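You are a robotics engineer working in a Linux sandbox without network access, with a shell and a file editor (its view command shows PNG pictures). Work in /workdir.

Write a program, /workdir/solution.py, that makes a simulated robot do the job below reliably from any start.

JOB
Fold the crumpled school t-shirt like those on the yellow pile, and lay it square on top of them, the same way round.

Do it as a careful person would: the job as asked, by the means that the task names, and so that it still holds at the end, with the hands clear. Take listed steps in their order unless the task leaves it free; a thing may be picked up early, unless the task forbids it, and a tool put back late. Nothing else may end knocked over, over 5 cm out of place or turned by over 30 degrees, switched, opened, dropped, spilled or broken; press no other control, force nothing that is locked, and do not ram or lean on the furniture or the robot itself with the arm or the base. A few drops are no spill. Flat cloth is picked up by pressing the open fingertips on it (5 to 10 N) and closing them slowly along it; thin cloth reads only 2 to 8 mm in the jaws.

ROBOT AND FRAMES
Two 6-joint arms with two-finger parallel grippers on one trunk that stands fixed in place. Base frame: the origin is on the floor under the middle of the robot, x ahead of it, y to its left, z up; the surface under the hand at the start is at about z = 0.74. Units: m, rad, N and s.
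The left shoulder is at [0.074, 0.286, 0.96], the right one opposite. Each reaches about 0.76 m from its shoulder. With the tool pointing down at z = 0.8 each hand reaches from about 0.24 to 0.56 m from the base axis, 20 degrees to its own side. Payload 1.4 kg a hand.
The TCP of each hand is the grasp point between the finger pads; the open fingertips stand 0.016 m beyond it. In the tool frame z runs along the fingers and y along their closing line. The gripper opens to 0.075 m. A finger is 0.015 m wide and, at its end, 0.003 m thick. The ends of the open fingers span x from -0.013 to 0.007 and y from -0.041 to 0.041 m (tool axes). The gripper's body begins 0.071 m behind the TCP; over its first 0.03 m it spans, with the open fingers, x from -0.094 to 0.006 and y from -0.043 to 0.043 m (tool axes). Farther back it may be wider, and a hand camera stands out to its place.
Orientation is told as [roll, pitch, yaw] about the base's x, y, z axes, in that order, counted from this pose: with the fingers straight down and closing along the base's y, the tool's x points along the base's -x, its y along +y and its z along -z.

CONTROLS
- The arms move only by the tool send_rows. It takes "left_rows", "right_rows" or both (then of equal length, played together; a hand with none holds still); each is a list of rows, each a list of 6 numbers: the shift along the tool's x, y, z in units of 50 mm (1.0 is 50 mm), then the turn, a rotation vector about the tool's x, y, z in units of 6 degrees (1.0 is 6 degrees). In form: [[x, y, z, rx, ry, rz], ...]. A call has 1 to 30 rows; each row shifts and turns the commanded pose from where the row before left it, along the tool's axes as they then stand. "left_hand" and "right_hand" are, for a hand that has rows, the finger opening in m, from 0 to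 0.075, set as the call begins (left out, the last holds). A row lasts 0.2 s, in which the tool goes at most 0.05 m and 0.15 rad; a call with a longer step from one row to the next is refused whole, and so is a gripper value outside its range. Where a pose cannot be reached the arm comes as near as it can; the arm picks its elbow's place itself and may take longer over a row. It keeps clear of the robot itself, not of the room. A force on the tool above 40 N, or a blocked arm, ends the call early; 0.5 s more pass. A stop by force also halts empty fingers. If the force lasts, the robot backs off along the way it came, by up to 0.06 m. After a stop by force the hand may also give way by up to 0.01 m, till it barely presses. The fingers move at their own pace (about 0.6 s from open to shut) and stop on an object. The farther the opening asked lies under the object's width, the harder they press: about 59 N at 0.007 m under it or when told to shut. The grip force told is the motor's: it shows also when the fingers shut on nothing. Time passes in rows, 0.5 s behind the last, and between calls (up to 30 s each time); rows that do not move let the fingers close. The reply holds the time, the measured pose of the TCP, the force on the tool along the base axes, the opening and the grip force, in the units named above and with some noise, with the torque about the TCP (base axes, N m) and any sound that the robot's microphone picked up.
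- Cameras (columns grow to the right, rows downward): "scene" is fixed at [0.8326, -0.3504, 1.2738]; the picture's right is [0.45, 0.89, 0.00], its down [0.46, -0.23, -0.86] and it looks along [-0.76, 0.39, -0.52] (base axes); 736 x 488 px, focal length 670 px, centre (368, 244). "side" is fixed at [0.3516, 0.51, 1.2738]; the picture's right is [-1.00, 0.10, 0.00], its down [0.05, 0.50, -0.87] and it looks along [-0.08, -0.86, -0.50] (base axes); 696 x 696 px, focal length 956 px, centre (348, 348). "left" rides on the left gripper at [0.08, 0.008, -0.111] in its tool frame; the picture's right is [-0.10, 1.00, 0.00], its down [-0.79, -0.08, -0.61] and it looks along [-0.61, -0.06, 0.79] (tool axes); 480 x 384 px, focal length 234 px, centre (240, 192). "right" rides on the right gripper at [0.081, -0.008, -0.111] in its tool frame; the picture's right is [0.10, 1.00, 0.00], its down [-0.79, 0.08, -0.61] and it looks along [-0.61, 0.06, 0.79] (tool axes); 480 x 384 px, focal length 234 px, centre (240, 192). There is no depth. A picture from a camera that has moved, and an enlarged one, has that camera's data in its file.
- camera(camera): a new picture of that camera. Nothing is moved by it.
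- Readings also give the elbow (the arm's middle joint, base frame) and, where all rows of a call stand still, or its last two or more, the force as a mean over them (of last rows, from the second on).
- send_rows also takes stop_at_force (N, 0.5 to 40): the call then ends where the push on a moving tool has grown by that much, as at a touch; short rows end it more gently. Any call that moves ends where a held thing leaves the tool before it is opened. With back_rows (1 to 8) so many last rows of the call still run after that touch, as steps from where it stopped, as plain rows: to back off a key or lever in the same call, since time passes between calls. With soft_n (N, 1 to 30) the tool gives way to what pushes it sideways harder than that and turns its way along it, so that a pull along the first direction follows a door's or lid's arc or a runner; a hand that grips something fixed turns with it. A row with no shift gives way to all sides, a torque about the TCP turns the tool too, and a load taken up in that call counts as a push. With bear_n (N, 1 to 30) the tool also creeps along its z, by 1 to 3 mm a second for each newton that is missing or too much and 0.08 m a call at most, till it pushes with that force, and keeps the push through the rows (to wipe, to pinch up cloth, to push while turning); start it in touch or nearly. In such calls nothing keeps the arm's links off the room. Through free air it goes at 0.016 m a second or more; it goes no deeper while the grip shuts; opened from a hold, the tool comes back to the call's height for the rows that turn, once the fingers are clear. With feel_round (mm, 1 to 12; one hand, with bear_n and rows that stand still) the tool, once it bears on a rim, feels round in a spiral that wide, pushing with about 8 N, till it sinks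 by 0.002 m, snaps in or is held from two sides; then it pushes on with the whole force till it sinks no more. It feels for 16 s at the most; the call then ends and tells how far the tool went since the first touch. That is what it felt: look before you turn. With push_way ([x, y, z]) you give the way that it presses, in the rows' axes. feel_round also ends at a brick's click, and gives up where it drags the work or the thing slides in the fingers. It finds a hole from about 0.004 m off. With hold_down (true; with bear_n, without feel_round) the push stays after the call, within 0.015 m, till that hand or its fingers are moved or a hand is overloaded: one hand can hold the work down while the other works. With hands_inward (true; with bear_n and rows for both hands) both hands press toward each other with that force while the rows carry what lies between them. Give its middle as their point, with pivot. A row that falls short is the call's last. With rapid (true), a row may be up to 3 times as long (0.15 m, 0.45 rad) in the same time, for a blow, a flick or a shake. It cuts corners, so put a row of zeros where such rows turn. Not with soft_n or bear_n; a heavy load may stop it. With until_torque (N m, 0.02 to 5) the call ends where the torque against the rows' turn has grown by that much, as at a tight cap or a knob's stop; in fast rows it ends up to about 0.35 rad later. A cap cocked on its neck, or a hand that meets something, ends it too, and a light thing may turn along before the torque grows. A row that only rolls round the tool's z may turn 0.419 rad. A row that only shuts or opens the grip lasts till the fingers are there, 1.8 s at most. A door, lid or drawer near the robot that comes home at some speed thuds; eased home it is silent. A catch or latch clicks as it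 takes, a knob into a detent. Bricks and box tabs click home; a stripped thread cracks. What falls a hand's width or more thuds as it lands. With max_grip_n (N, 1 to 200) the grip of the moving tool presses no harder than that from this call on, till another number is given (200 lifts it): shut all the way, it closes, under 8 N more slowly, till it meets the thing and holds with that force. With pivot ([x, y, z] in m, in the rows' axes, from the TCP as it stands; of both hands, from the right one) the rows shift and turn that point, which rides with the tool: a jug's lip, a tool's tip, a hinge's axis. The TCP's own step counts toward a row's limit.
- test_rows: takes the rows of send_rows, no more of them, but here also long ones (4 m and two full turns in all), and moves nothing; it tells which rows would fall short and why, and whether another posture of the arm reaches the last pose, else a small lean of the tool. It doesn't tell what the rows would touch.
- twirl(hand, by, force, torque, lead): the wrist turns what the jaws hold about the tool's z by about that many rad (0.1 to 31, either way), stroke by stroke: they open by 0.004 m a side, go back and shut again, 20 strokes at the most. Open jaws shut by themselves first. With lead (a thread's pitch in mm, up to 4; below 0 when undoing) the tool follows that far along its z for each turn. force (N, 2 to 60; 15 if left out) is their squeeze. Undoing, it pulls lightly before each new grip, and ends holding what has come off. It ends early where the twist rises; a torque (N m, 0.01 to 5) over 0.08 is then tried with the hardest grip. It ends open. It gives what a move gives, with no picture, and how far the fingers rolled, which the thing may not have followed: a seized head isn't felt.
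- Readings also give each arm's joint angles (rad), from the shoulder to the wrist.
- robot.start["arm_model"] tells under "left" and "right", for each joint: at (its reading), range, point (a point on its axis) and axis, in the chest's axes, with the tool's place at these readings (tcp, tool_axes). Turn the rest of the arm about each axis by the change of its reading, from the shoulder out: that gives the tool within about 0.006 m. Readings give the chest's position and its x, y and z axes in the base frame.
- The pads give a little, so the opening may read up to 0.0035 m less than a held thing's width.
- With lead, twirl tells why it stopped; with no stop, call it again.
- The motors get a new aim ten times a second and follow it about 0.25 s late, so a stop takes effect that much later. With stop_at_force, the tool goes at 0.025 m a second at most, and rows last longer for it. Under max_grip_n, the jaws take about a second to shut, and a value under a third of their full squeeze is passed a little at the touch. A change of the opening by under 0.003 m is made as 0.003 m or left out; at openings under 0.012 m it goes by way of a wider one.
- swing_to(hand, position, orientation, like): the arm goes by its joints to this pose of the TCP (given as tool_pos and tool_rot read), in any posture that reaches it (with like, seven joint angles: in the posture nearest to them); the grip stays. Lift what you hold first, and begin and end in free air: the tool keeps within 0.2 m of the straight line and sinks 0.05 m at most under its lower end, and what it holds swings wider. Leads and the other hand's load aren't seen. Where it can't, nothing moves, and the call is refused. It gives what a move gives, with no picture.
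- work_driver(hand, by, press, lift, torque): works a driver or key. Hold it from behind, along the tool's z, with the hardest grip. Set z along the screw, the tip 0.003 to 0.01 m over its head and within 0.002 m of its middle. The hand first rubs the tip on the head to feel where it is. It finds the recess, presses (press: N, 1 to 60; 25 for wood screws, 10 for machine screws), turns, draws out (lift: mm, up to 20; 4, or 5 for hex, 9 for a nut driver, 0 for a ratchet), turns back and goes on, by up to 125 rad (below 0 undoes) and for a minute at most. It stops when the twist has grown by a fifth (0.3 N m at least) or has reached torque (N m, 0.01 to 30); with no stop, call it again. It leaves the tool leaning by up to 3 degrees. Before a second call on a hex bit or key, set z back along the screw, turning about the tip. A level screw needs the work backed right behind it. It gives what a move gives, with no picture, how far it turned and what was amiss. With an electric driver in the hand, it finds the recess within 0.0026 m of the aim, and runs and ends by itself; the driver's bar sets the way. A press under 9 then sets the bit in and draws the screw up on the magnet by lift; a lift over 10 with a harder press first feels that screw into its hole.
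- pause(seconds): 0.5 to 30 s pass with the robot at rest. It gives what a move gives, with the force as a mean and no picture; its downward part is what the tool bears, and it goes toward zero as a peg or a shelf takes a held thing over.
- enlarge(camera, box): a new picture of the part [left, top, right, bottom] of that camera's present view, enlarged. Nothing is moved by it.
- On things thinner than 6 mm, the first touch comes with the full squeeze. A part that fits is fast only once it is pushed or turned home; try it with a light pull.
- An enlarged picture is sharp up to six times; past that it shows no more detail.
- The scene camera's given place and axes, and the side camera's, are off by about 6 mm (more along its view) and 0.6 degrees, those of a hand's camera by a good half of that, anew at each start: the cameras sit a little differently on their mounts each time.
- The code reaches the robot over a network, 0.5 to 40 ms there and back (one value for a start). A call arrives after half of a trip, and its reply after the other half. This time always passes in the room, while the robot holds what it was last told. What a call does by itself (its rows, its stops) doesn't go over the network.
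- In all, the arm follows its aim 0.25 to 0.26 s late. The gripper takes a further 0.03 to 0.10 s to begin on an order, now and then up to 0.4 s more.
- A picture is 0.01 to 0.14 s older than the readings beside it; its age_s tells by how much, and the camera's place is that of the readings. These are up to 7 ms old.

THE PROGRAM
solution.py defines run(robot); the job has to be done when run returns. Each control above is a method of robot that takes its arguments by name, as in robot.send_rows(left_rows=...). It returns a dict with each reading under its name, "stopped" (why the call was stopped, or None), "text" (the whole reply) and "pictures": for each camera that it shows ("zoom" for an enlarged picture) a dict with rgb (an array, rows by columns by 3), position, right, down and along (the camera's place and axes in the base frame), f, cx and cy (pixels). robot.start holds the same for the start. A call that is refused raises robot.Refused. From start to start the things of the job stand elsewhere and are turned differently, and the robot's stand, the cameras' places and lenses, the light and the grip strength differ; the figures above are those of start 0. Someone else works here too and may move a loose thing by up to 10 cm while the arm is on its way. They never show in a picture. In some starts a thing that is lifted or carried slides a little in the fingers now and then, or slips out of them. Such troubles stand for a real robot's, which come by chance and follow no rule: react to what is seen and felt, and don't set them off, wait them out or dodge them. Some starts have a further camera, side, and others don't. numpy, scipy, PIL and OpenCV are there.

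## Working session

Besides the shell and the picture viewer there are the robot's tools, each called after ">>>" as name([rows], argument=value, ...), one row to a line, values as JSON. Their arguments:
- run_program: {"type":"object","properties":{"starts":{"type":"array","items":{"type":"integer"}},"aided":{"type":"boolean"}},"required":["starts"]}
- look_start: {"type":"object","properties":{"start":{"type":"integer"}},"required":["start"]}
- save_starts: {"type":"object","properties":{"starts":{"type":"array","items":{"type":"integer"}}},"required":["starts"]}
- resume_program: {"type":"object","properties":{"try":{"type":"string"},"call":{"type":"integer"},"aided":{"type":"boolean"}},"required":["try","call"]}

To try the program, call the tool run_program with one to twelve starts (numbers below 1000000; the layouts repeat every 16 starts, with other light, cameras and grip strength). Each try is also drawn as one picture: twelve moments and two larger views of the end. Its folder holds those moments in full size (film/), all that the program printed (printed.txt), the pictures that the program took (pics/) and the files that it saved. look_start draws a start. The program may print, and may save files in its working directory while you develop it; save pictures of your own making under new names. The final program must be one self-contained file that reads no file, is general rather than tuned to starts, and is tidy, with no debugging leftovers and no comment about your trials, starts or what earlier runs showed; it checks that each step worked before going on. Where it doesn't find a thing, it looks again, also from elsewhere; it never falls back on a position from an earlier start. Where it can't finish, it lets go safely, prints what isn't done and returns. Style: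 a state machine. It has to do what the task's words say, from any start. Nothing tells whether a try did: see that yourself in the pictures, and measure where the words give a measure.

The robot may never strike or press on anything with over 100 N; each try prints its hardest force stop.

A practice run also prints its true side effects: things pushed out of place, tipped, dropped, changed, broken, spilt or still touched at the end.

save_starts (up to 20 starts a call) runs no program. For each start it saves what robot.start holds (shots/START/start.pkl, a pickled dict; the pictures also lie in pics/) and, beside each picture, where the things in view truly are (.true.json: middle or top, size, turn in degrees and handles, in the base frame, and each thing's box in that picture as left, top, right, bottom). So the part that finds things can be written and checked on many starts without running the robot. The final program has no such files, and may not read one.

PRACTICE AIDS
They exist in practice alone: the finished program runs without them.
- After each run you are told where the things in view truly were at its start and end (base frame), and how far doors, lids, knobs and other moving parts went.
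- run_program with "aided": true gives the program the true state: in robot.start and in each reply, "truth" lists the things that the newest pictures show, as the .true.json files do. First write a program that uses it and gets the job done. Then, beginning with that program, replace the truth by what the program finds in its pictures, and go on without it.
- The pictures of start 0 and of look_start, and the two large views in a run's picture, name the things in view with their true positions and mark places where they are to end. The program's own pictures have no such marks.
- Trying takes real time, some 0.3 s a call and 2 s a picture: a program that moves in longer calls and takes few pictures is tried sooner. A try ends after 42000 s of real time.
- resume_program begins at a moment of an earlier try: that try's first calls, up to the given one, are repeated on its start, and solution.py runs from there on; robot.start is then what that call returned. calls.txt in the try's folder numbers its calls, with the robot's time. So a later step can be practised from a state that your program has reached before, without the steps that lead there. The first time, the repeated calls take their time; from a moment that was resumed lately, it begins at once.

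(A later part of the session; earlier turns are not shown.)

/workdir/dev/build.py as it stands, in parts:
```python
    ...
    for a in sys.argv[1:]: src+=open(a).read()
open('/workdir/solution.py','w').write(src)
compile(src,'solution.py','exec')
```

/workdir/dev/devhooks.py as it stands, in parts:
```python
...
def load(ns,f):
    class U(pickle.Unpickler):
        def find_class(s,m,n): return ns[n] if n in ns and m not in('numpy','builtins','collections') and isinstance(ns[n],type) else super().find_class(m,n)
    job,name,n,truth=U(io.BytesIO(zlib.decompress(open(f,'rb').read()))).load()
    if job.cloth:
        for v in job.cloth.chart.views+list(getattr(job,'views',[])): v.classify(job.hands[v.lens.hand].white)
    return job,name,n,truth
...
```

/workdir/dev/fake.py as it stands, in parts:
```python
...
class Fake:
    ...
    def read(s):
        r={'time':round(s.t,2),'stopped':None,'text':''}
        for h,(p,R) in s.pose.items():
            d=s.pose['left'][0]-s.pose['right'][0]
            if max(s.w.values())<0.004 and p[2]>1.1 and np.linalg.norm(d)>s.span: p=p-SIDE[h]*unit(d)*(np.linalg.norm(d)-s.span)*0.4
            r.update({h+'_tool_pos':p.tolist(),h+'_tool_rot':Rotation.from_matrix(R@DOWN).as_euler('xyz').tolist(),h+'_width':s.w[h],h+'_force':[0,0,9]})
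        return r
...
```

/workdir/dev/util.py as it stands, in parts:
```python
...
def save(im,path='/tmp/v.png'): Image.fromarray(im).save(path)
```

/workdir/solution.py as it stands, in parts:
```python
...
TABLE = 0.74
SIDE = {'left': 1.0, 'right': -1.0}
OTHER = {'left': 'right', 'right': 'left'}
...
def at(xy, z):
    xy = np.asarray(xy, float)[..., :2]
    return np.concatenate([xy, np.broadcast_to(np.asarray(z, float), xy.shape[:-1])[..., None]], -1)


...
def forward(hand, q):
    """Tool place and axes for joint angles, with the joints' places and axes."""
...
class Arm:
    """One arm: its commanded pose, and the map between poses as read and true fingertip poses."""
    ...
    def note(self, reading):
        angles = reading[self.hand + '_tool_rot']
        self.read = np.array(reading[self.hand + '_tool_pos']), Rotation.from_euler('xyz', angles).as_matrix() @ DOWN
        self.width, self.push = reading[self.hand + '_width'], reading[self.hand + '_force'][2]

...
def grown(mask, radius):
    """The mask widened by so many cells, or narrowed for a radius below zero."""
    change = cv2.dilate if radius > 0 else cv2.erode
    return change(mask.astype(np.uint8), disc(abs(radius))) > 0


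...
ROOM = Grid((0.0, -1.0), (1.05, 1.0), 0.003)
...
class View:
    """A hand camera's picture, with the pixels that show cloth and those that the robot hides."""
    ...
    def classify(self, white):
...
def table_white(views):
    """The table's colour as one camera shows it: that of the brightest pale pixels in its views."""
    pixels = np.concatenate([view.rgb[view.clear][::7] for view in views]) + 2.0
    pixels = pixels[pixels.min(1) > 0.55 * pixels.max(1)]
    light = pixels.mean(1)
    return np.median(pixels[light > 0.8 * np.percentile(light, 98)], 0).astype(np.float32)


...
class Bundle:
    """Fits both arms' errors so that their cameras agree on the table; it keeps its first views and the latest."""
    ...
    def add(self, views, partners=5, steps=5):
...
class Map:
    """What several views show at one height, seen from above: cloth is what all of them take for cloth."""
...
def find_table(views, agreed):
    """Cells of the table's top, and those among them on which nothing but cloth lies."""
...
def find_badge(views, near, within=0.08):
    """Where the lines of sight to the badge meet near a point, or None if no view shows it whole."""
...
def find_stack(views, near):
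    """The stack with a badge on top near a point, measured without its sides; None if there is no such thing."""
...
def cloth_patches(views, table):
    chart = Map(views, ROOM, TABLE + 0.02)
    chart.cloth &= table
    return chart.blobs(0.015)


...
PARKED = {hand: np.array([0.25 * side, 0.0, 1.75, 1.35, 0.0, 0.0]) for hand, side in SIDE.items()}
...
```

```bash
cd /workdir && cat dev/src/20_sight.py; ls runs/038_start53 runs/038_start53/pics | head -60; cat runs/038_start53/printed.txt | head -20
```

```text
# ---------------------------------------------------------------- pictures and maps

# The open gripper in the left hand's picture, in focal lengths from the centre; mirrored for the right.
GRIPPER_OUTLINE = (np.array([(172, 154), (188, 164), (190, 294), (228, 292), (230, 266), (294, 262), (285, 152),
                             (301, 144), (440, 272), (424, 320), (396, 420), (98, 420), (102, 342), (50, 284)])
                   - [240, 192]) / 233.6


def disc(radius):
    size = 2 * int(round(radius)) + 1
    return cv2.getStructuringElement(cv2.MORPH_ELLIPSE, (size, size))


def grown(mask, radius):
    """The mask widened by so many cells, or narrowed for a radius below zero."""
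    change = cv2.dilate if radius > 0 else cv2.erode
    return change(mask.astype(np.uint8), disc(abs(radius))) > 0


def blur(image, sigma):
    return cv2.GaussianBlur(image.astype(np.float32), (0, 0), sigma)


class Grid:
    """Square cells over a part of the table; rows run along x and columns along y."""

    def __init__(self, low, high, cell):
        self.low, self.cell = np.array(low, float), cell
        self.shape = tuple(np.ceil((np.array(high) - self.low) / cell).astype(int))
        self.xy = self.place(np.moveaxis(np.indices(self.shape), 0, -1))

    def place(self, index):
        return self.low + np.asarray(index) * self.cell

    def index(self, xy):
        return (np.asarray(xy)[..., :2] - self.low) / self.cell

    def sample(self, layer, xy, order=1):
        return ndimage.map_coordinates(layer.astype(np.float32), np.moveaxis(self.index(xy), -1, 0), order=order)

    def fill(self, polygon):
        mask = np.zeros(self.shape, np.uint8)
        cv2.fillPoly(mask, [np.round(self.index(polygon)[:, ::-1] * 16).astype(np.int32)], 1, shift=4)
        return mask > 0

    def outline(self, mask):
        contours = cv2.findContours(mask.astype(np.uint8), cv2.RETR_EXTERNAL, cv2.CHAIN_APPROX_NONE)[0]
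        return self.place(max(contours, key=cv2.contourArea)[:, 0, ::-1])


ROOM = Grid((0.0, -1.0), (1.05, 1.0), 0.003)


def around(centre, reach, cell=0.002):
    return Grid(np.asarray(centre)[:2] - reach, np.asarray(centre)[:2] + reach, cell)


class Lens:
    """Where a hand's camera stood for a picture: as it was given, and corrected by an offset."""

    def __init__(self, arm, picture):
        self.hand, self.read = arm.hand, arm.read
        self.f, self.centre = picture['f'], np.array([picture['cx'], picture['cy']]) - 0.5
        self.given = np.array(picture['position']), np.array([picture[k] for k in ('right', 'down', 'along')])
        self.basis = error_basis(arm.hand, *arm.read)
        self.correct(self.basis @ arm.errors)

    def correct(self, offset):
        self.offset = offset
        R = turn(offset[3:])
        self.pivot = self.read[0] + offset[:3]
        self.position, self.axes = self.pivot + R @ (self.given[0] - self.read[0]), self.given[1] @ R.T

    def project(self, points):
        local = (points - self.position) @ self.axes.T
        depth = np.maximum(local[..., 2:], 1e-3)
        return self.centre + self.f * local[..., :2] / depth

    def ground(self, pixels):
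        """Where pixels meet the table, and how that changes with the offset."""
        rays = at((pixels - self.centre) / self.f, 1.0) @ self.axes
        points = self.position + rays * (TABLE - self.position[2]) / rays[:, 2:]
        slopes = rays[:, :2] / rays[:, 2:]
        slide = np.concatenate([np.broadcast_to(np.eye(2), (len(rays), 2, 2)), -slopes[..., None]], 2)
        swing = np.swapaxes(np.cross(np.eye(3), (points - self.pivot)[:, None]), 1, 2)
        return points[:, :2], np.concatenate([slide, slide @ swing], 2)


class View:
    """A hand camera's picture, with the pixels that show cloth and those that the robot hides."""

    def __init__(self, hand, picture, arms):
        self.lens, self.rgb = Lens(arms[hand], picture), np.asarray(picture['rgb'])
        self.clear = ~self._own_parts(arms[OTHER[hand]])

    def flat(self, layer, grid, z=TABLE):
        pixels = self.lens.project(at(grid.xy, z)).astype(np.float32)
        return cv2.remap(layer.astype(np.float32), pixels, None, cv2.INTER_LINEAR)

    def quality(self, grid, z=TABLE):
        """For each cell, the squared sine of the angle under which it is seen; zero where it is not."""
        rays = at(grid.xy, z) - self.lens.position
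        return rays[..., 2] ** 2 / dot(rays, rays) * (self.flat(self.clear, grid, z) > 0.99)

    def cover(self, solids):
        """The pixels that convex solids cover, each given by points."""
        lens, mask = self.lens, np.zeros(self.rgb.shape[:2], np.uint8)
        for points in solids:
            points = points[(points - lens.position) @ lens.axes[2] > 0.03]
            if len(points) > 2:
                cv2.fillConvexPoly(mask, cv2.convexHull((16 * lens.project(points)).astype(np.int32)), 1, shift=4)
        return mask > 0

    def _own_parts(self, other):
        ring = at(heading(np.linspace(0, 2 * np.pi, 12, endpoint=False)), 0.0)
        shell = np.r_[ring, np.roll(ring, 1, 1), np.roll(ring, 2, 1)] * (BALLS[:, 4, None, None] + 0.016)
        spheres = balls(other.hand, inverse(other.hand, *other.read)[0])[:, None] + shell
        solids = [spheres[GRIPPER].reshape(-1, 3), *spheres[GRIPPER.stop:]]
        solids.append(np.stack(np.meshgrid(*np.linspace(*SHELF, 12).T), -1).reshape(-1, 3))
        hidden = self.cover(solids).astype(np.uint8)
        outline = self.lens.centre + self.lens.f * GRIPPER_OUTLINE * [SIDE[self.lens.hand], 1]
        cv2.fillPoly(hidden, [outline.astype(np.int32)], 1)
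        hidden[[0, -1]] = hidden[:, [0, -1]] = 1
        return hidden > 0

    def classify(self, white):
        self.colour = (blur(self.rgb, 0.7) + 2) / white
        red, green, blue = np.moveaxis(self.colour, -1, 0)
        self.light = self.colour.mean(-1)
        self.pale = self.colour.min(-1) > 0.72 * self.colour.max(-1)
        self.cloth = (blue < 0.72 * green) & (green > 0.68 * red) & (self.light > 0.06)
        self.badge = (green > 1.1 * red) & (blue < 0.85 * green) & (self.light > 0.15)
        self.cloth |= self.badge


def table_white(views):
    """The table's colour as one camera shows it: that of the brightest pale pixels in its views."""
    pixels = np.concatenate([view.rgb[view.clear][::7] for view in views]) + 2.0
    pixels = pixels[pixels.min(1) > 0.55 * pixels.max(1)]
    light = pixels.mean(1)
    return np.median(pixels[light > 0.8 * np.percentile(light, 98)], 0).astype(np.float32)


class Grain:
    """The faint mottling of the bare table that a view shows, seen from above."""

    def __init__(self, view):
        self.lens, self.lens_then = view.lens, copy.copy(view.lens)
        bare = view.clear & ~grown(view.cloth, 5)
        bare &= grown(grown(view.pale & (view.light > 0.58), 3), -7)
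        self.seen = seen = view.flat(bare, ROOM) > 0.99
        level = view.flat(np.log(view.rgb.mean(-1) + 3), ROOM) * seen
        wide = blur(seen, 6) + 1e-6
        fine = (blur(level, 1.2) / (blur(seen, 1.2) + 1e-6) - blur(level, 6) / wide) * seen
        self.pattern = np.clip(4000 * (fine - blur(fine, 6) / wide) * seen, -120, 120).astype(np.int8)

    def pixels(self, cells):
        return self.lens_then.project(at(ROOM.place(cells), TABLE))

    def link(self, other, half=14, reach=24):
        """Pixels of both views that show the same patches of the table, or None."""
        size, edge, pairs = (2 * half, 2 * half), half + reach, []
        usable = (cv2.blur(self.seen * 1.0, size) > 0.8) & (cv2.blur(other.seen * 1.0, size) > 0.5)
        usable[:edge] = usable[-edge:] = usable[:, :edge] = usable[:, -edge:] = False
        one, two = self.pattern.astype(np.float32), other.pattern.astype(np.float32)
        for i, j in np.argwhere(usable[::half, ::half]) * half:
            patch = one[i - half:i + half, j - half:j + half]
            if (np.abs(patch) == 120).mean() > 0.03:
                continue
            score = cv2.matchTemplate(two[i - edge:i + edge, j - edge:j + edge], patch, cv2.TM_CCORR_NORMED)
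            _, best, _, (u, v) = cv2.minMaxLoc(score)
            if best > 0.55 and 0 < min(u, v) and max(u, v) < 2 * reach:
                before, after = score[[v - 1, v], [u, u - 1]], score[[v + 1, v], [u, u + 1]]
                shift = np.array([v, u]) - reach + 0.5 * (before - after) / (before + after - 2 * best - 1e-9)
                pairs.append([i, j, i + shift[0], j + shift[1]])
        if len(pairs) < 4:
            return None
        here, there = np.reshape(pairs, (-1, 2, 2)).swapaxes(0, 1).copy() - 0.5
        model, agreed = cv2.estimateAffinePartial2D(here, there, ransacReprojThreshold=2.5)
        if model is None or agreed.sum() < 4:
            return None
        return self, other, self.pixels(here[agreed[:, 0] > 0]), other.pixels(there[agreed[:, 0] > 0])


class Bundle:
    """Fits both arms' errors so that their cameras agree on the table; it keeps its first views and the latest."""

    def __init__(self, arms, views):
        self.arms, self.kept = arms, len(views)
        for _ in range(2):
            self.grains, self.links = [], []
            self.add(views, len(views), 8)

    def add(self, views, partners=5, steps=5):
        for new in map(Grain, views):
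            nearest = sorted(self.grains, key=lambda old: -(old.seen & new.seen).sum())[:partners]
            self.links += filter(None, map(new.link, nearest))
            self.grains.append(new)
        self.grains[self.kept:-14] = []
        self.links = [link for link in self.links if link[0] in self.grains and link[1] in self.grains]
        self._fit(steps)

    def _fit(self, steps):
        count, lenses = len(ERROR_SPREAD), [grain.lens for grain in self.grains]
        rows = {grain: np.arange(6 * k, 6 * k + 6) for k, grain in enumerate(self.grains)}
        basis = np.concatenate([np.kron([lens.hand == hand for hand in SIDE], lens.basis) for lens in lenses])
        spread, play = np.tile(ERROR_SPREAD, 2) ** 2, np.tile([0.0008] * 3 + [0.0035] * 3, (len(lenses), 1)) ** 2
        offsets, strays = np.concatenate([lens.offset for lens in lenses]), np.ones((len(lenses), 1))
        for step in range(steps):
            prior = np.linalg.inv(basis * spread @ basis.T + np.diag((play * strays).ravel()))
            normal, pull, agreed = prior.copy(), prior @ offsets, [np.zeros((0, 2))]
            for one, two, here, there in self.links:
                (a, slope_a), (b, slope_b) = one.lens.ground(here), two.lens.ground(there)
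                miss = np.linalg.norm(a - b, axis=1)
                weight = 1 / (1 + (miss / max(0.002, 0.02 * 0.5 ** step)) ** 2) / 0.003 ** 2
                slope, both = np.concatenate([slope_a, -slope_b], 2), np.r_[rows[one], rows[two]]
                normal[np.ix_(both, both)] += np.einsum('nia,nib->ab', slope * weight[:, None, None], slope)
                pull[both] += np.einsum('n,nia,ni->a', weight, slope, a - b)
                agreed.append(a[miss < 0.003] if np.median(miss) < 0.003 else a[:0])
            offsets = offsets - np.linalg.solve(normal, pull)
            errors = spread * (basis.T @ prior @ offsets)
            strays = np.maximum(((offsets - basis @ errors).reshape(-1, 6) ** 2 / play).mean(1, keepdims=True) / 2, 1)
            for lens, offset in zip(lenses, offsets.reshape(-1, 6)):
                lens.correct(offset)
        self.arms['left'].errors, self.arms['right'].errors = errors[:count], errors[count:]
        self.agreed = np.concatenate(agreed)


class Map:
    """What several views show at one height, seen from above: cloth is what all of them take for cloth."""

    def __init__(self, views, grid, z=TABLE + 0.004):
        self.grid, self.views = grid, views
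        self.seen = np.zeros(grid.shape, bool)
        bare, best = np.zeros(grid.shape, bool), np.zeros(grid.shape)
        self.colour, self.badge = np.zeros(grid.shape + (3,), np.float32), np.zeros(grid.shape, bool)
        for view in views:
            quality = view.quality(grid, z)
            seen = quality > 0.06
            self.seen |= seen
            bare |= seen & (view.flat(view.cloth, grid, z) < 0.5)
            better = seen & (quality > best)
            best[better] = quality[better]
            self.colour[better] = view.flat(view.colour, grid, z)[better]
            self.badge |= seen & (view.flat(view.badge, grid, z) > 0.5)
        self.cloth = grown(grown(self.seen & ~bare, -1), 1)
        self.badge &= self.cloth

    def blobs(self, least=0.006):
        labels, count = ndimage.label(grown(self.cloth, 1))
        masks = [ndimage.binary_fill_holes(self.cloth & (labels == k + 1)) for k in range(count)
                 if (labels == k + 1).sum() * self.grid.cell ** 2 > least]
        return sorted(masks, key=np.sum, reverse=True)
runs/038_start53:
calls.txt
film
film.png
log.txt
pics
printed.txt
solution.py

runs/038_start53/pics:
000_left.json
000_left.png
000_right.json
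000_right.png
000_scene.json
000_scene.png
000_side.json
000_side.png
002_left.json
002_left.png
003_right.json
003_right.png
005_left.json
005_left.png
006_right.json
006_right.png
009_left.json
009_left.png
010_right.json
010_right.png
012_left.json
012_left.png
013_right.json
013_right.png
015_left.json
015_left.png
016_right.json
016_right.png
019_left.json
019_left.png
020_right.json
020_right.png
022_left.json
022_left.png
023_right.json
023_right.png
026_right.json
026_right.png
028_right.json
028_right.png
030_right.json
030_right.png
033_right.json
033_right.png
035_right.json
035_right.png
037_right.json
037_right.png
Traceback (most recent call last):
  File "solution.py", line 2016, in run
    link=devhooks.Link(robot); job=Job(link); job.survey(); hands=job.hands
                                              ~~~~~~~~~~^^
  File "solution.py", line 1466, in survey
    raise Setback('no pile is in sight')
<run_path>.Setback: no pile is in sight
```

```bash
cd /workdir && ls dev; sed -n 1,120p dev/devhooks.py
```

```text
__pycache__
big.py
bot.py
build.py
cal.py
cal_fit.pkl
cal_sets.pkl
calfit.py
devhooks.py
drag.py
drag2.py
dry.py
dry2.py
dry3.py
dryall.sh
ed.py
ends.py
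exp1.py
exp2.py
exp3.py
exp4.py
exp5.py
exp_cal.py
fake.py
filmends.py
final_v10.py
final_v11.py
final_v11a.py
hems.py
kin.py
last.py
lasts.py
lays.py
layshow.py
lg.sh
maps.py
off.py
rects.py
replay.py
rollmap.py
rows.py
rp2.py
seq.py
shovegeo.py
show.py
spreads.py
src
src_v1
src_v10
src_v11
src_v11a
src_v2
src_v3
src_v4
src_v5
src_v6
src_v7
src_v7b
src_v8
src_v9
src_v9b
steps.py
stockfeat.py
strips.py
tex.py
tops.py
util.py
import time, pickle, os, numpy as np, cv2
from PIL import Image
np.set_printoptions(precision=3, suppress=True, linewidth=220)
class Link:
    """counts calls, keeps the newest truth"""
    def __init__(s, robot, n=0):
        s.boxes={}; s.robot=robot; s.start=robot.start; s.Refused=robot.Refused; s.n=n; s.truth=None; s.last=None; s.t=robot.start.get('time',0); s.t0=time.time()
    def __getattr__(s,name):
        if name.startswith('__'): raise AttributeError(name)
        f=getattr(s.robot,name)
        def g(**k):
            t=time.time(); r=f(**k); s.n+=1; s.last=r if 'left_tool_pos' in r else s.last; s.real=time.time()-t
            s.dt=r.get('time',s.t)-s.t; s.t=r.get('time',s.t)
            for x in r.get('truth') or []:
                if 'neck' in x: s.truth=x
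                elif x.get('name','').startswith('folded'): s.boxes[round(x['centre'][2],2)]=x['centre'][:2]+[x['yaw']]
            return r
        return g
def log(*a):
    with open('log.txt','a') as f: print(*a,file=f)
def trace(self,*a):
    r=getattr(self,'robot',None) or self.hands.robot
    log(f'[{r.n} {r.t:.0f}s {time.time()-r.t0:.0f}]',*a)
def trace_call(self,call,reply):
    r=self.robot
    notes=[(k,v) for k,v in reply.items() if isinstance(v,str) and k!='text']
    s=' | '.join(f"{h[0]} n{len(call[h+'_rows'])} tip{self.arms[h].tip} lag{((self.arms[h].read[0]-self.arms[h].aim[0])*1000).round(0)} F{reply[h+'_force']} w{reply[h+'_width']}" for h in ('left','right') if h+'_rows' in call)
    log(f'   {r.n} {r.t:.1f}s dt{r.dt:.1f} real{r.real:.0f}',s,[k for k in call if not k.endswith('_rows')],notes or '')
def picture(chart,marks=(),mask=None,lines=()):
    im=np.clip(chart.colour*215,0,255).astype('u1'); g=chart.grid
    im=np.ascontiguousarray(im)
    m=chart.cloth if mask is None else mask
    cs=cv2.findContours(m.astype('u1'),cv2.RETR_LIST,cv2.CHAIN_APPROX_NONE)[0]
    cv2.drawContours(im,cs,-1,(255,255,255),1)
    for L,c in lines: cv2.polylines(im,[np.round(g.index(L)[:,::-1]).astype('i4')],True,c,1)
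    for p,c in marks: cv2.circle(im,tuple(int(v) for v in g.index(p)[::-1]),3,c,-1)
    return np.ascontiguousarray(im[::-1,::-1])
def keep(self,name,chart,marks=(),mask=None,lines=()):
    r=self.hands.robot; marks=[(p,(255,0,255)) for p in marks]; t=r.truth
    if t:
        marks+=[(p,c) for p,c in zip(t['own_corners']+[t['neck']],[(255,0,0),(255,90,0),(0,0,255),(0,160,255),(0,0,0)])]
        trace(self,name,'truth',t['own_corners'],t['neck'],t['lies_open'],t['top_z'],r.boxes)
    im=picture(chart,marks,mask,lines)
    cv2.putText(im,f'{os.path.basename(os.getcwd()).split("start")[-1]}:{r.n} {name}',(3,13),0,0.45,(0,255,0),1)
    Image.fromarray(im).save(f'm{r.n:04d}_{name}.png')
    views=[w.lens.__dict__|{'rgb':w.rgb,'clear':np.packbits(w.clear),'white':self.hands[w.lens.hand].white} for w in chart.views]
    if views: pickle.dump(dict(views=views,low=chart.grid.low,shape=chart.grid.shape,cell=chart.grid.cell,truth=t),open(f'm{r.n:04d}_{name}.pkl','wb'))
def snap(self,name):
    """enlarged views of the fixed cameras round the low hands"""
    r=self.hands.robot; tips=np.array([a.tip for a in self.hands.arms.values() if a.holding] or [np.r_[self.cloth.centre,0.76]]); c3=tips.mean(0); c3[2]=(c3[2]+0.74)/2
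    for c in ('scene','side'):
        try:
            p=r.camera(camera=c)['pictures'][c]; im=np.asarray(p['rgb']); d=c3-np.array(p['position']); z=d@p['along']
            u,v,h=p['cx']+p['f']*(d@p['right'])/z,p['cy']+p['f']*(d@p['down'])/z,p['f']*0.27/z
            box=[int(max(u-h,0)),int(max(v-h*0.75,0)),int(min(u+h,im.shape[1])),int(min(v+h*0.75,im.shape[0]))]
            Image.fromarray(im).crop(box).resize((640,480),Image.LANCZOS).save(f's{r.n:04d}_{name}_{c}.jpg')
        except Exception as e: log('snap',e)
def zoom(self,name,c3,half=0.17):
    r=self.hands.robot; p=r.camera(camera='scene')['pictures']['scene']; im=np.asarray(p['rgb']); d=np.array(c3)-np.array(p['position']); z=d@p['along']
    u,v,h=p['cx']+p['f']*(d@p['right'])/z,p['cy']+p['f']*(d@p['down'])/z,p['f']*half/z
    try:
        q=r.enlarge(camera='scene',box=[int(max(u-h,0)),int(max(v-h*0.75,0)),int(min(u+h,im.shape[1])),int(min(v+h*0.75,im.shape[0]))])['pictures']['zoom']
        Image.fromarray(np.asarray(q['rgb'])).resize((640,480),Image.LANCZOS).save(f's{r.n:04d}_{name}_scene.jpg')
    except Exception as e: log('zoom',e)
def install(ns):
    ns['Job'].zoom=zoom
    ns['Job'].snap=snap
    ns['Hands'].trace=trace; ns['Hands'].trace_call=trace_call; ns['Job'].trace=trace; ns['Job'].keep=keep
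import glob, traceback, zlib, io
LATE=('take_stock','second_side','roll','stage','stack','square_up')
def load(ns,f):
    class U(pickle.Unpickler):
        def find_class(s,m,n): return ns[n] if n in ns and m not in('numpy','builtins','collections') and isinstance(ns[n],type) else super().find_class(m,n)
    job,name,n,truth=U(io.BytesIO(zlib.decompress(open(f,'rb').read()))).load()
    if job.cloth:
        for v in job.cloth.chart.views+list(getattr(job,'views',[])): v.classify(job.hands[v.lens.hand].white)
    return job,name,n,truth
def drive(ns, robot, first=None, limit=90, setbacks=3, minutes=999, stop=(), prep=None, late=25):
    """runs the state machine, pickling the job before each state; picks a pickle up again when resumed"""
    link=Link(robot); job=None
    if robot.start.get('time',0)>0.01:
        for f in sorted(glob.glob('/workdir/runs/*/state_*.key'),reverse=True):
            k=pickle.load(open(f,'rb'))
            if abs(k['time']-robot.start['time'])<0.6 and all(np.allclose(k[h],robot.start.get(h+'_tool_pos',k[h]),atol=0.002) for h in('left','right')):
                job,name,link.n,link.truth=load(ns,f[:-4]+'.z'); job.hands.robot=link; log('resumed',f,robot.start['time']); break
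        if job is None: print('no state'); return
    else: job=ns['Job'](link); name='survey'
    if prep: first=prep(job) or first
    state=getattr(job,first or name); n=0; seen=[]
    while state and n<limit and not (n and state.__name__ in stop):
        used=(time.time()-link.t0)/60
        if used>minutes+(late if state.__name__ in LATE else 0): break
        n+=1; trace(job,'STATE',state.__name__); seen.append(state.__name__)
        try: dump(ns,job,state.__name__,link)
        except Exception: log(traceback.format_exc())
        try: state=state()
        except (ns['Setback'],ValueError,IndexError,TypeError) as e:
            if not isinstance(e,ns['Setback']): log(traceback.format_exc())
            setbacks-=1; trace(job,'SETBACK',state.__name__,e); seen.append('!'); state=job.recover
            if setbacks<0: break
        except Exception:
            log(traceback.format_exc()); print(traceback.format_exc()[-300:]); break
    dump(ns,job,state.__name__ if state else 'end',link)
    if state is None:
        try: job.finish(); zoom(job,'end',np.r_[job.pile.origin,job.pile.top])
        except Exception: log(traceback.format_exc())
    trace(job,'END',state and state.__name__,job.undone); log('PATH',' '.join(x for x in seen if x!='take_stock')); print(state and state.__name__,job.undone); return job
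def dump(ns,job,name,link):
    if not link.last: return
    import sys,types,copy,copyreg
    mod=ns['__name__']; old=sys.modules.get(mod); fake=types.ModuleType(mod); fake.__dict__.update(ns); sys.modules[mod]=fake
    r=job.hands.robot; job.hands.robot=None; lo=job.hands.lookouts; job.hands.lookouts={}
    class P(pickle.Pickler):
        def reducer_override(s,o):
            if type(o).__name__=='View': return (copyreg.__newobj__,(type(o),),{k:o.__dict__[k] for k in('lens','rgb','clear')})
            if type(o).__name__=='Grid': return (ns['Grid'],(o.low,o.low+(np.array(o.shape)-0.5)*o.cell,o.cell))
            return NotImplemented
    try:
        b=io.BytesIO(); P(b).dump((job,name,link.n,link.truth)); open(f'state_{link.n:04d}_{name}.z','wb').write(zlib.compress(b.getvalue(),1))
        pickle.dump({'time':link.last['time'],**{h:link.last[h+'_tool_pos'] for h in('left','right')}},open(f'state_{link.n:04d}_{name}.key','wb'))
```

```bash
cd /workdir && cat runs/038_start53/pics/002_left.json; echo; cat runs/038_start53/pics/000_left.json; echo; head -12 runs/038_start53/calls.txt | cut -c1-300; ls shots | head -30; cat dev/rp2.py | head -40; cat dev/lasts.py
```

```text
{"position": [0.1626, 0.2394, 1.1321], "right": [0.6486, 0.7612, 0.0039], "down": [0.5987, -0.5133, 0.6149], "along": [0.47, -0.3964, -0.7886], "f": 233.6, "cx": 240.0, "cy": 192.0, "age_s": 0.042}
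{"position": [0.1902, -0.0341, 1.091], "right": [0.1013, 0.9948, 0.0019], "down": [0.7831, -0.0809, 0.6167], "along": [0.6136, -0.0609, -0.7873], "f": 233.6, "cx": 240.0, "cy": 192.0, "age_s": 0.028}
1 1.8 s send_rows
2 1.8 s camera
3 1.9 s camera
4 3.9 s send_rows
5 3.9 s camera
6 3.9 s camera
7 5.7 s send_rows
8 5.8 s camera
9 5.8 s camera
10 7.8 s send_rows
11 7.8 s camera
12 7.8 s camera
0
1
10
11
12
13
14
15
2
3
4
5
6
7
8
9
"""rp2.py state.z : replays one state kinematically with the try's own code, printing joints and lowest balls"""
import sys,os; f=os.path.abspath(sys.argv[1]); sys.argv=sys.argv[:1]
exec(open('/workdir/dev/replay.py').read().split('for f in A:')[0])
old=Kin.send_rows
def sr(s,**k):
    r=old(s,**k)
    for h in SIDE:
        if h+'_rows' in k:
            q=inverse(h,*s.pose[h])[0]; b=balls(h,q); low=b[:,2]-BALLS[:,4]-TABLE; i=np.argsort(low)[:7]
            print('     ',h,'q',q.round(2),'yaw,lean',np.r_[yaw_and_lean(s.pose[h][1])].round(2),'low',list(zip(i.tolist(),low[i].round(3).tolist())),'cam',b[16].round(3),'wrist',b[19].round(3))
    return r
Kin.send_rows=sr
job,name,n,truth=devhooks.load(ns,f); job.hands.robot=devhooks.Link(Kin(job)); state=getattr(job,name)
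print('errors',{h:np.degrees(job.hands[h].errors[:7]).round(1) for h in SIDE})
try: state=state()
except Stop: pass
"""last hand-camera pictures of each try, cropped round the yellow stack"""
import sys,glob,os,json
import numpy as np, cv2
from PIL import Image, ImageDraw
run=sys.argv[1]; n=int(sys.argv[2]); starts=sys.argv[3:]
S=320; tiles=[]
for s in starts:
    fs=[f for f in sorted(glob.glob(f'/workdir/runs/{run}_start{s}/pics/*.png'),key=lambda f:int(os.path.basename(f).split('_')[0])) if f.endswith(('left.png','right.png'))][-n:]
    for f in fs:
        im=np.asarray(Image.open(f).convert('RGB')); g=im.astype(float)+1
        m=((g[...,0]/g[...,2]>2.0)&(g[...,0]>60)).astype('u1'); k,lab,st,c=cv2.connectedComponentsWithStats(m)
        if k>1:
            i=1+st[1:,4].argmax(); x,y,w,h=st[i,:4]; r=max(w,h)*0.58; cx,cy=x+w/2,y+h/2
        else: r,cx,cy=200,240,192
        t=Image.fromarray(im).crop((int(cx-r),int(cy-r),int(cx+r),int(cy+r))).resize((S,S),Image.LANCZOS)
        ImageDraw.Draw(t).text((4,4),f'{s} {os.path.basename(f)[:-4]}',fill=(255,0,0)); tiles.append(t)
C=6; out=Image.new('RGB',(S*C,S*((len(tiles)+C-1)//C)))
for i,im in enumerate(tiles): out.paste(im,(S*(i%C),S*(i//C)))
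out.save('/tmp/v.png')
```

```bash
cd /workdir && cat > dev/resurvey.py <<'E'
"""resurvey.py RUNDIR: redo the survey from saved pictures"""
import sys,glob,json,os,numpy as np
from PIL import Image
run=sys.argv[1]; src=sys.argv[2] if len(sys.argv)>2 else '/workdir/solution.py'
ns={'__name__':'sol'}; exec(open(src).read(),ns); globals().update({k:v for k,v in ns.items() if k!='run'})
np.set_printoptions(precision=3,suppress=True,linewidth=200)
def pic(f):
    d=json.load(open(f[:-4]+'.json')); d['rgb']=np.asarray(Image.open(f).convert('RGB')); return d
def readpose(hand,d):
    side=SIDE[hand]; A=np.array([[-0.1*side,0.995,0],[-0.785,-0.079*side,-0.615],[-0.612,-0.061*side,0.789]])
    C=np.array([d[k] for k in('right','down','along')]); R=Rotation.from_matrix(C.T@A).as_matrix()
    return np.array(d['position'])-R@np.array([0.08,0.008*side,-0.111]),R
fs=sorted([f for f in glob.glob(run+'/pics/*.png') if f.endswith(('left.png','right.png'))],key=lambda f:int(os.path.basename(f).split('_')[0]))
arms={}
for h in SIDE:
    arms[h]=Arm(h,{h+'_tool_pos':[.3,.3*SIDE[h],1],h+'_tool_rot':[0,0,0],h+'_width':.075,h+'_force':[0,0,0]})
fs=fs[2:]; views=[]
for a,b in zip(fs[0:14:2],fs[1:14:2]):
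    P={'left':pic(a),'right':pic(b)}
    for h in SIDE: arms[h].read=readpose(h,P[h])
    views+=[View(h,P[h],arms) for h in SIDE]
for h,arm in arms.items():
    own=[v for v in views if v.lens.hand==h]; arm.white=table_white(own)
    for v in own: v.classify(arm.white)
bundle=Bundle(arms,views); table,bare=find_table(views,bundle.agreed)
print({h:np.degrees(a.errors[:7]).round(1) for h,a in arms.items()})
def report(vs):
    for blob in cloth_patches(vs,table):
        c=ROOM.xy[blob].mean(0); near=at(c,TABLE+.04); b=find_badge(vs,near,.14); s=find_stack(vs,near)
        print('blob',c,round(blob.sum()*9e-6,4),'badge',b,s and (s.origin,s.way,round(s.length,3),round(s.width,3),round(s.fullness,3)))
report(views); more=[]
for f in fs[14:int(os.environ.get('N',20))]:
    h='left' if f.endswith('left.png') else 'right'; d=pic(f); arms[h].read=readpose(h,d); arms[OTHER[h]].read=forward(OTHER[h],PARKED[OTHER[h]])[:2]
    v=View(h,d,arms); v.classify(arms[h].white); more.append(v)
    if len(more)%3==0: bundle.add(more[-3:]); print(f); report(views+more[-3:]); print(' alone'); report(more[-3:])
m=Map(views,ROOM,TABLE+.02); im=np.clip(m.colour*215,0,255).astype('u1'); im[m.cloth&~grown(m.cloth,-1)]=(255,0,0); im[table&~grown(table,-1)]=(0,0,255); im[m.badge]=(0,255,0)
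T=[Image.fromarray(im[::-1,::-1]).resize((1334,700))]
out=Image.new('RGB',(1920,700+3*256)); out.paste(T[0],(0,0))
for i,v in enumerate([v for v in views if v.lens.hand=='right']+more):
    a=v.rgb.copy(); a[v.badge]=(0,255,0); a[v.cloth&~grown(v.cloth,-1)]=(255,0,0)
    out.paste(Image.fromarray(a).resize((320,256)),(320*(i%6),700+256*(i//6)))
out.save('/tmp/v.png')
E
python dev/resurvey.py runs/038_start53 && cp /tmp/v.png /tmp/v53.png; python dev/resurvey.py runs/037_start97
```

```text
{'left': array([ 0.1, -0.1,  0. , -1.2,  0.1,  1.3,  0.4]), 'right': array([-0.2,  0.2,  0.1,  6.6, -1.5,  0.7,  0.5])}
blob [ 0.411 -0.678] 0.0416 badge None None
blob [ 0.504 -0.322] 0.031 badge None None
runs/038_start53/pics/030_right.png
blob [ 0.408 -0.666] 0.0364 badge [ 0.373 -0.666  0.78 ] (array([ 0.401, -0.667]), array([ 0.852, -0.524]), np.float64(0.212), np.float64(0.217), np.float64(0.646))
blob [ 0.501 -0.32 ] 0.0293 badge None None
 alone
blob [ 0.407 -0.668] 0.0401 badge [ 0.372 -0.666  0.779] (array([ 0.404, -0.667]), array([1.   , 0.032]), np.float64(0.21), np.float64(0.179), np.float64(0.997))
blob [ 0.497 -0.33 ] 0.0253 badge None None
runs/038_start53/pics/037_right.png
blob [ 0.41  -0.676] 0.0411 badge None None
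blob [ 0.498 -0.319] 0.0291 badge None None
 alone
blob [ 0.497 -0.319] 0.0297 badge None None
{'left': array([-0.1, -0. ,  0. ,  1.8, -0.3,  2.1,  0.3]), 'right': array([ 0.3,  0. ,  0.1, -4.4, -1.2,  3.8,  0.1])}
blob [ 0.353 -0.723] 0.0393 badge None None
blob [ 0.445 -0.367] 0.0306 badge None None
runs/037_start97/pics/030_right.png
blob [ 0.352 -0.719] 0.0369 badge [ 0.321 -0.715  0.777] (array([ 0.35 , -0.717]), array([ 0.984, -0.178]), np.float64(0.2), np.float64(0.185), np.float64(0.867))
blob [ 0.446 -0.368] 0.0301 badge None None
 alone
blob [ 0.355 -0.717] 0.0392 badge [ 0.321 -0.715  0.778] (array([ 0.353, -0.715]), array([1.   , 0.027]), np.float64(0.208), np.float64(0.179), np.float64(0.995))
blob [ 0.439 -0.375] 0.0269 badge None None
runs/037_start97/pics/037_right.png
blob [ 0.356 -0.727] 0.04 badge None None
blob [ 0.443 -0.367] 0.0294 badge None None
 alone
blob [ 0.442 -0.367] 0.0301 badge None None
```

View /tmp/v53.png

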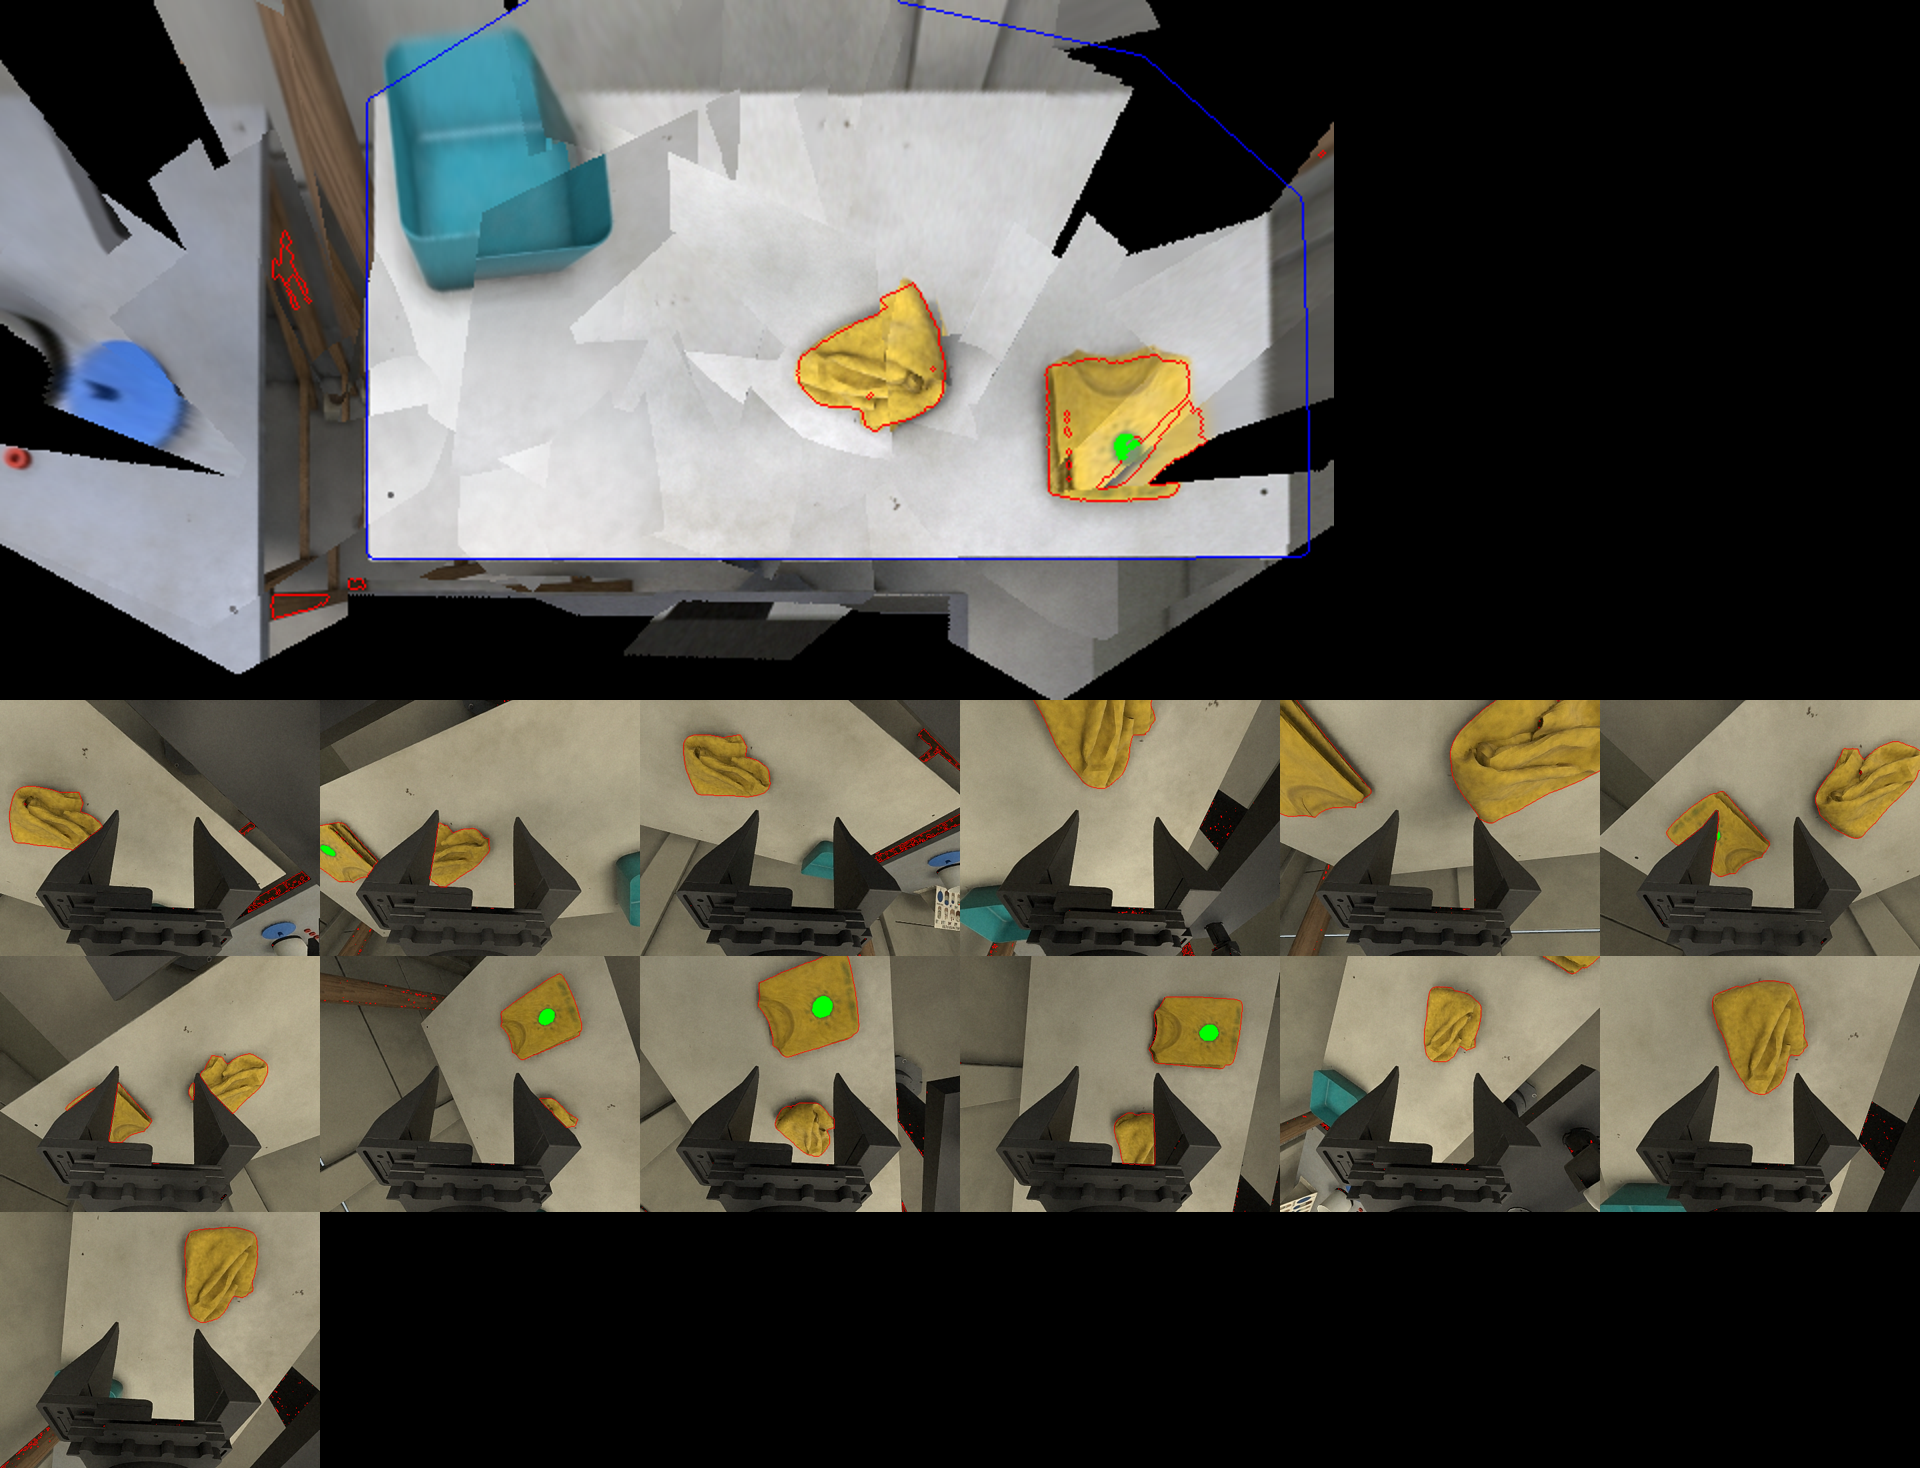

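```bash
cd /workdir && cat > /tmp/gm.py <<'E'
import sys,glob,json,os,numpy as np,cv2
from PIL import Image
ns={'__name__':'sol'}; exec(open('/workdir/solution.py').read(),ns); G=ns['GRIPPER_OUTLINE']; SIDE=ns['SIDE']
T=[]
for run in sys.argv[1:]:
  for h in SIDE:
    fs=sorted(glob.glob(f'/workdir/runs/{run}/pics/*_{h}.png'),key=lambda f:int(os.path.basename(f).split('_')[0]))[1:8]
    A=np.array([np.asarray(Image.open(f).convert('RGB')) for f in fs]); d=json.load(open(fs[0][:-4]+'.json'))
    m=A.max(0).copy(); c=np.array([d['cx'],d['cy']])-.5
    cv2.polylines(m,[(c+d['f']*G*[SIDE[h],1]).astype('i4')],True,(255,0,0),1)
    cv2.putText(m,f"{run[-8:]} {h} f{d['f']}",(3,130),0,.5,(0,0,255),1)
    T.append(m[110:])
C=4; out=np.zeros((274*((len(T)+C-1)//C),480*C,3),'u1')
for i,m in enumerate(T): out[274*(i//C):274*(i//C+1),480*(i%C):480*(i%C+1)]=m
Image.fromarray(out).save('/tmp/v.png')
E
python /tmp/gm.py 038_start53 037_start97 037_start99 037_start96 037_start106 037_start101 037_start104 037_start107 037_start124 037_start102
```

```text
(no output)
```

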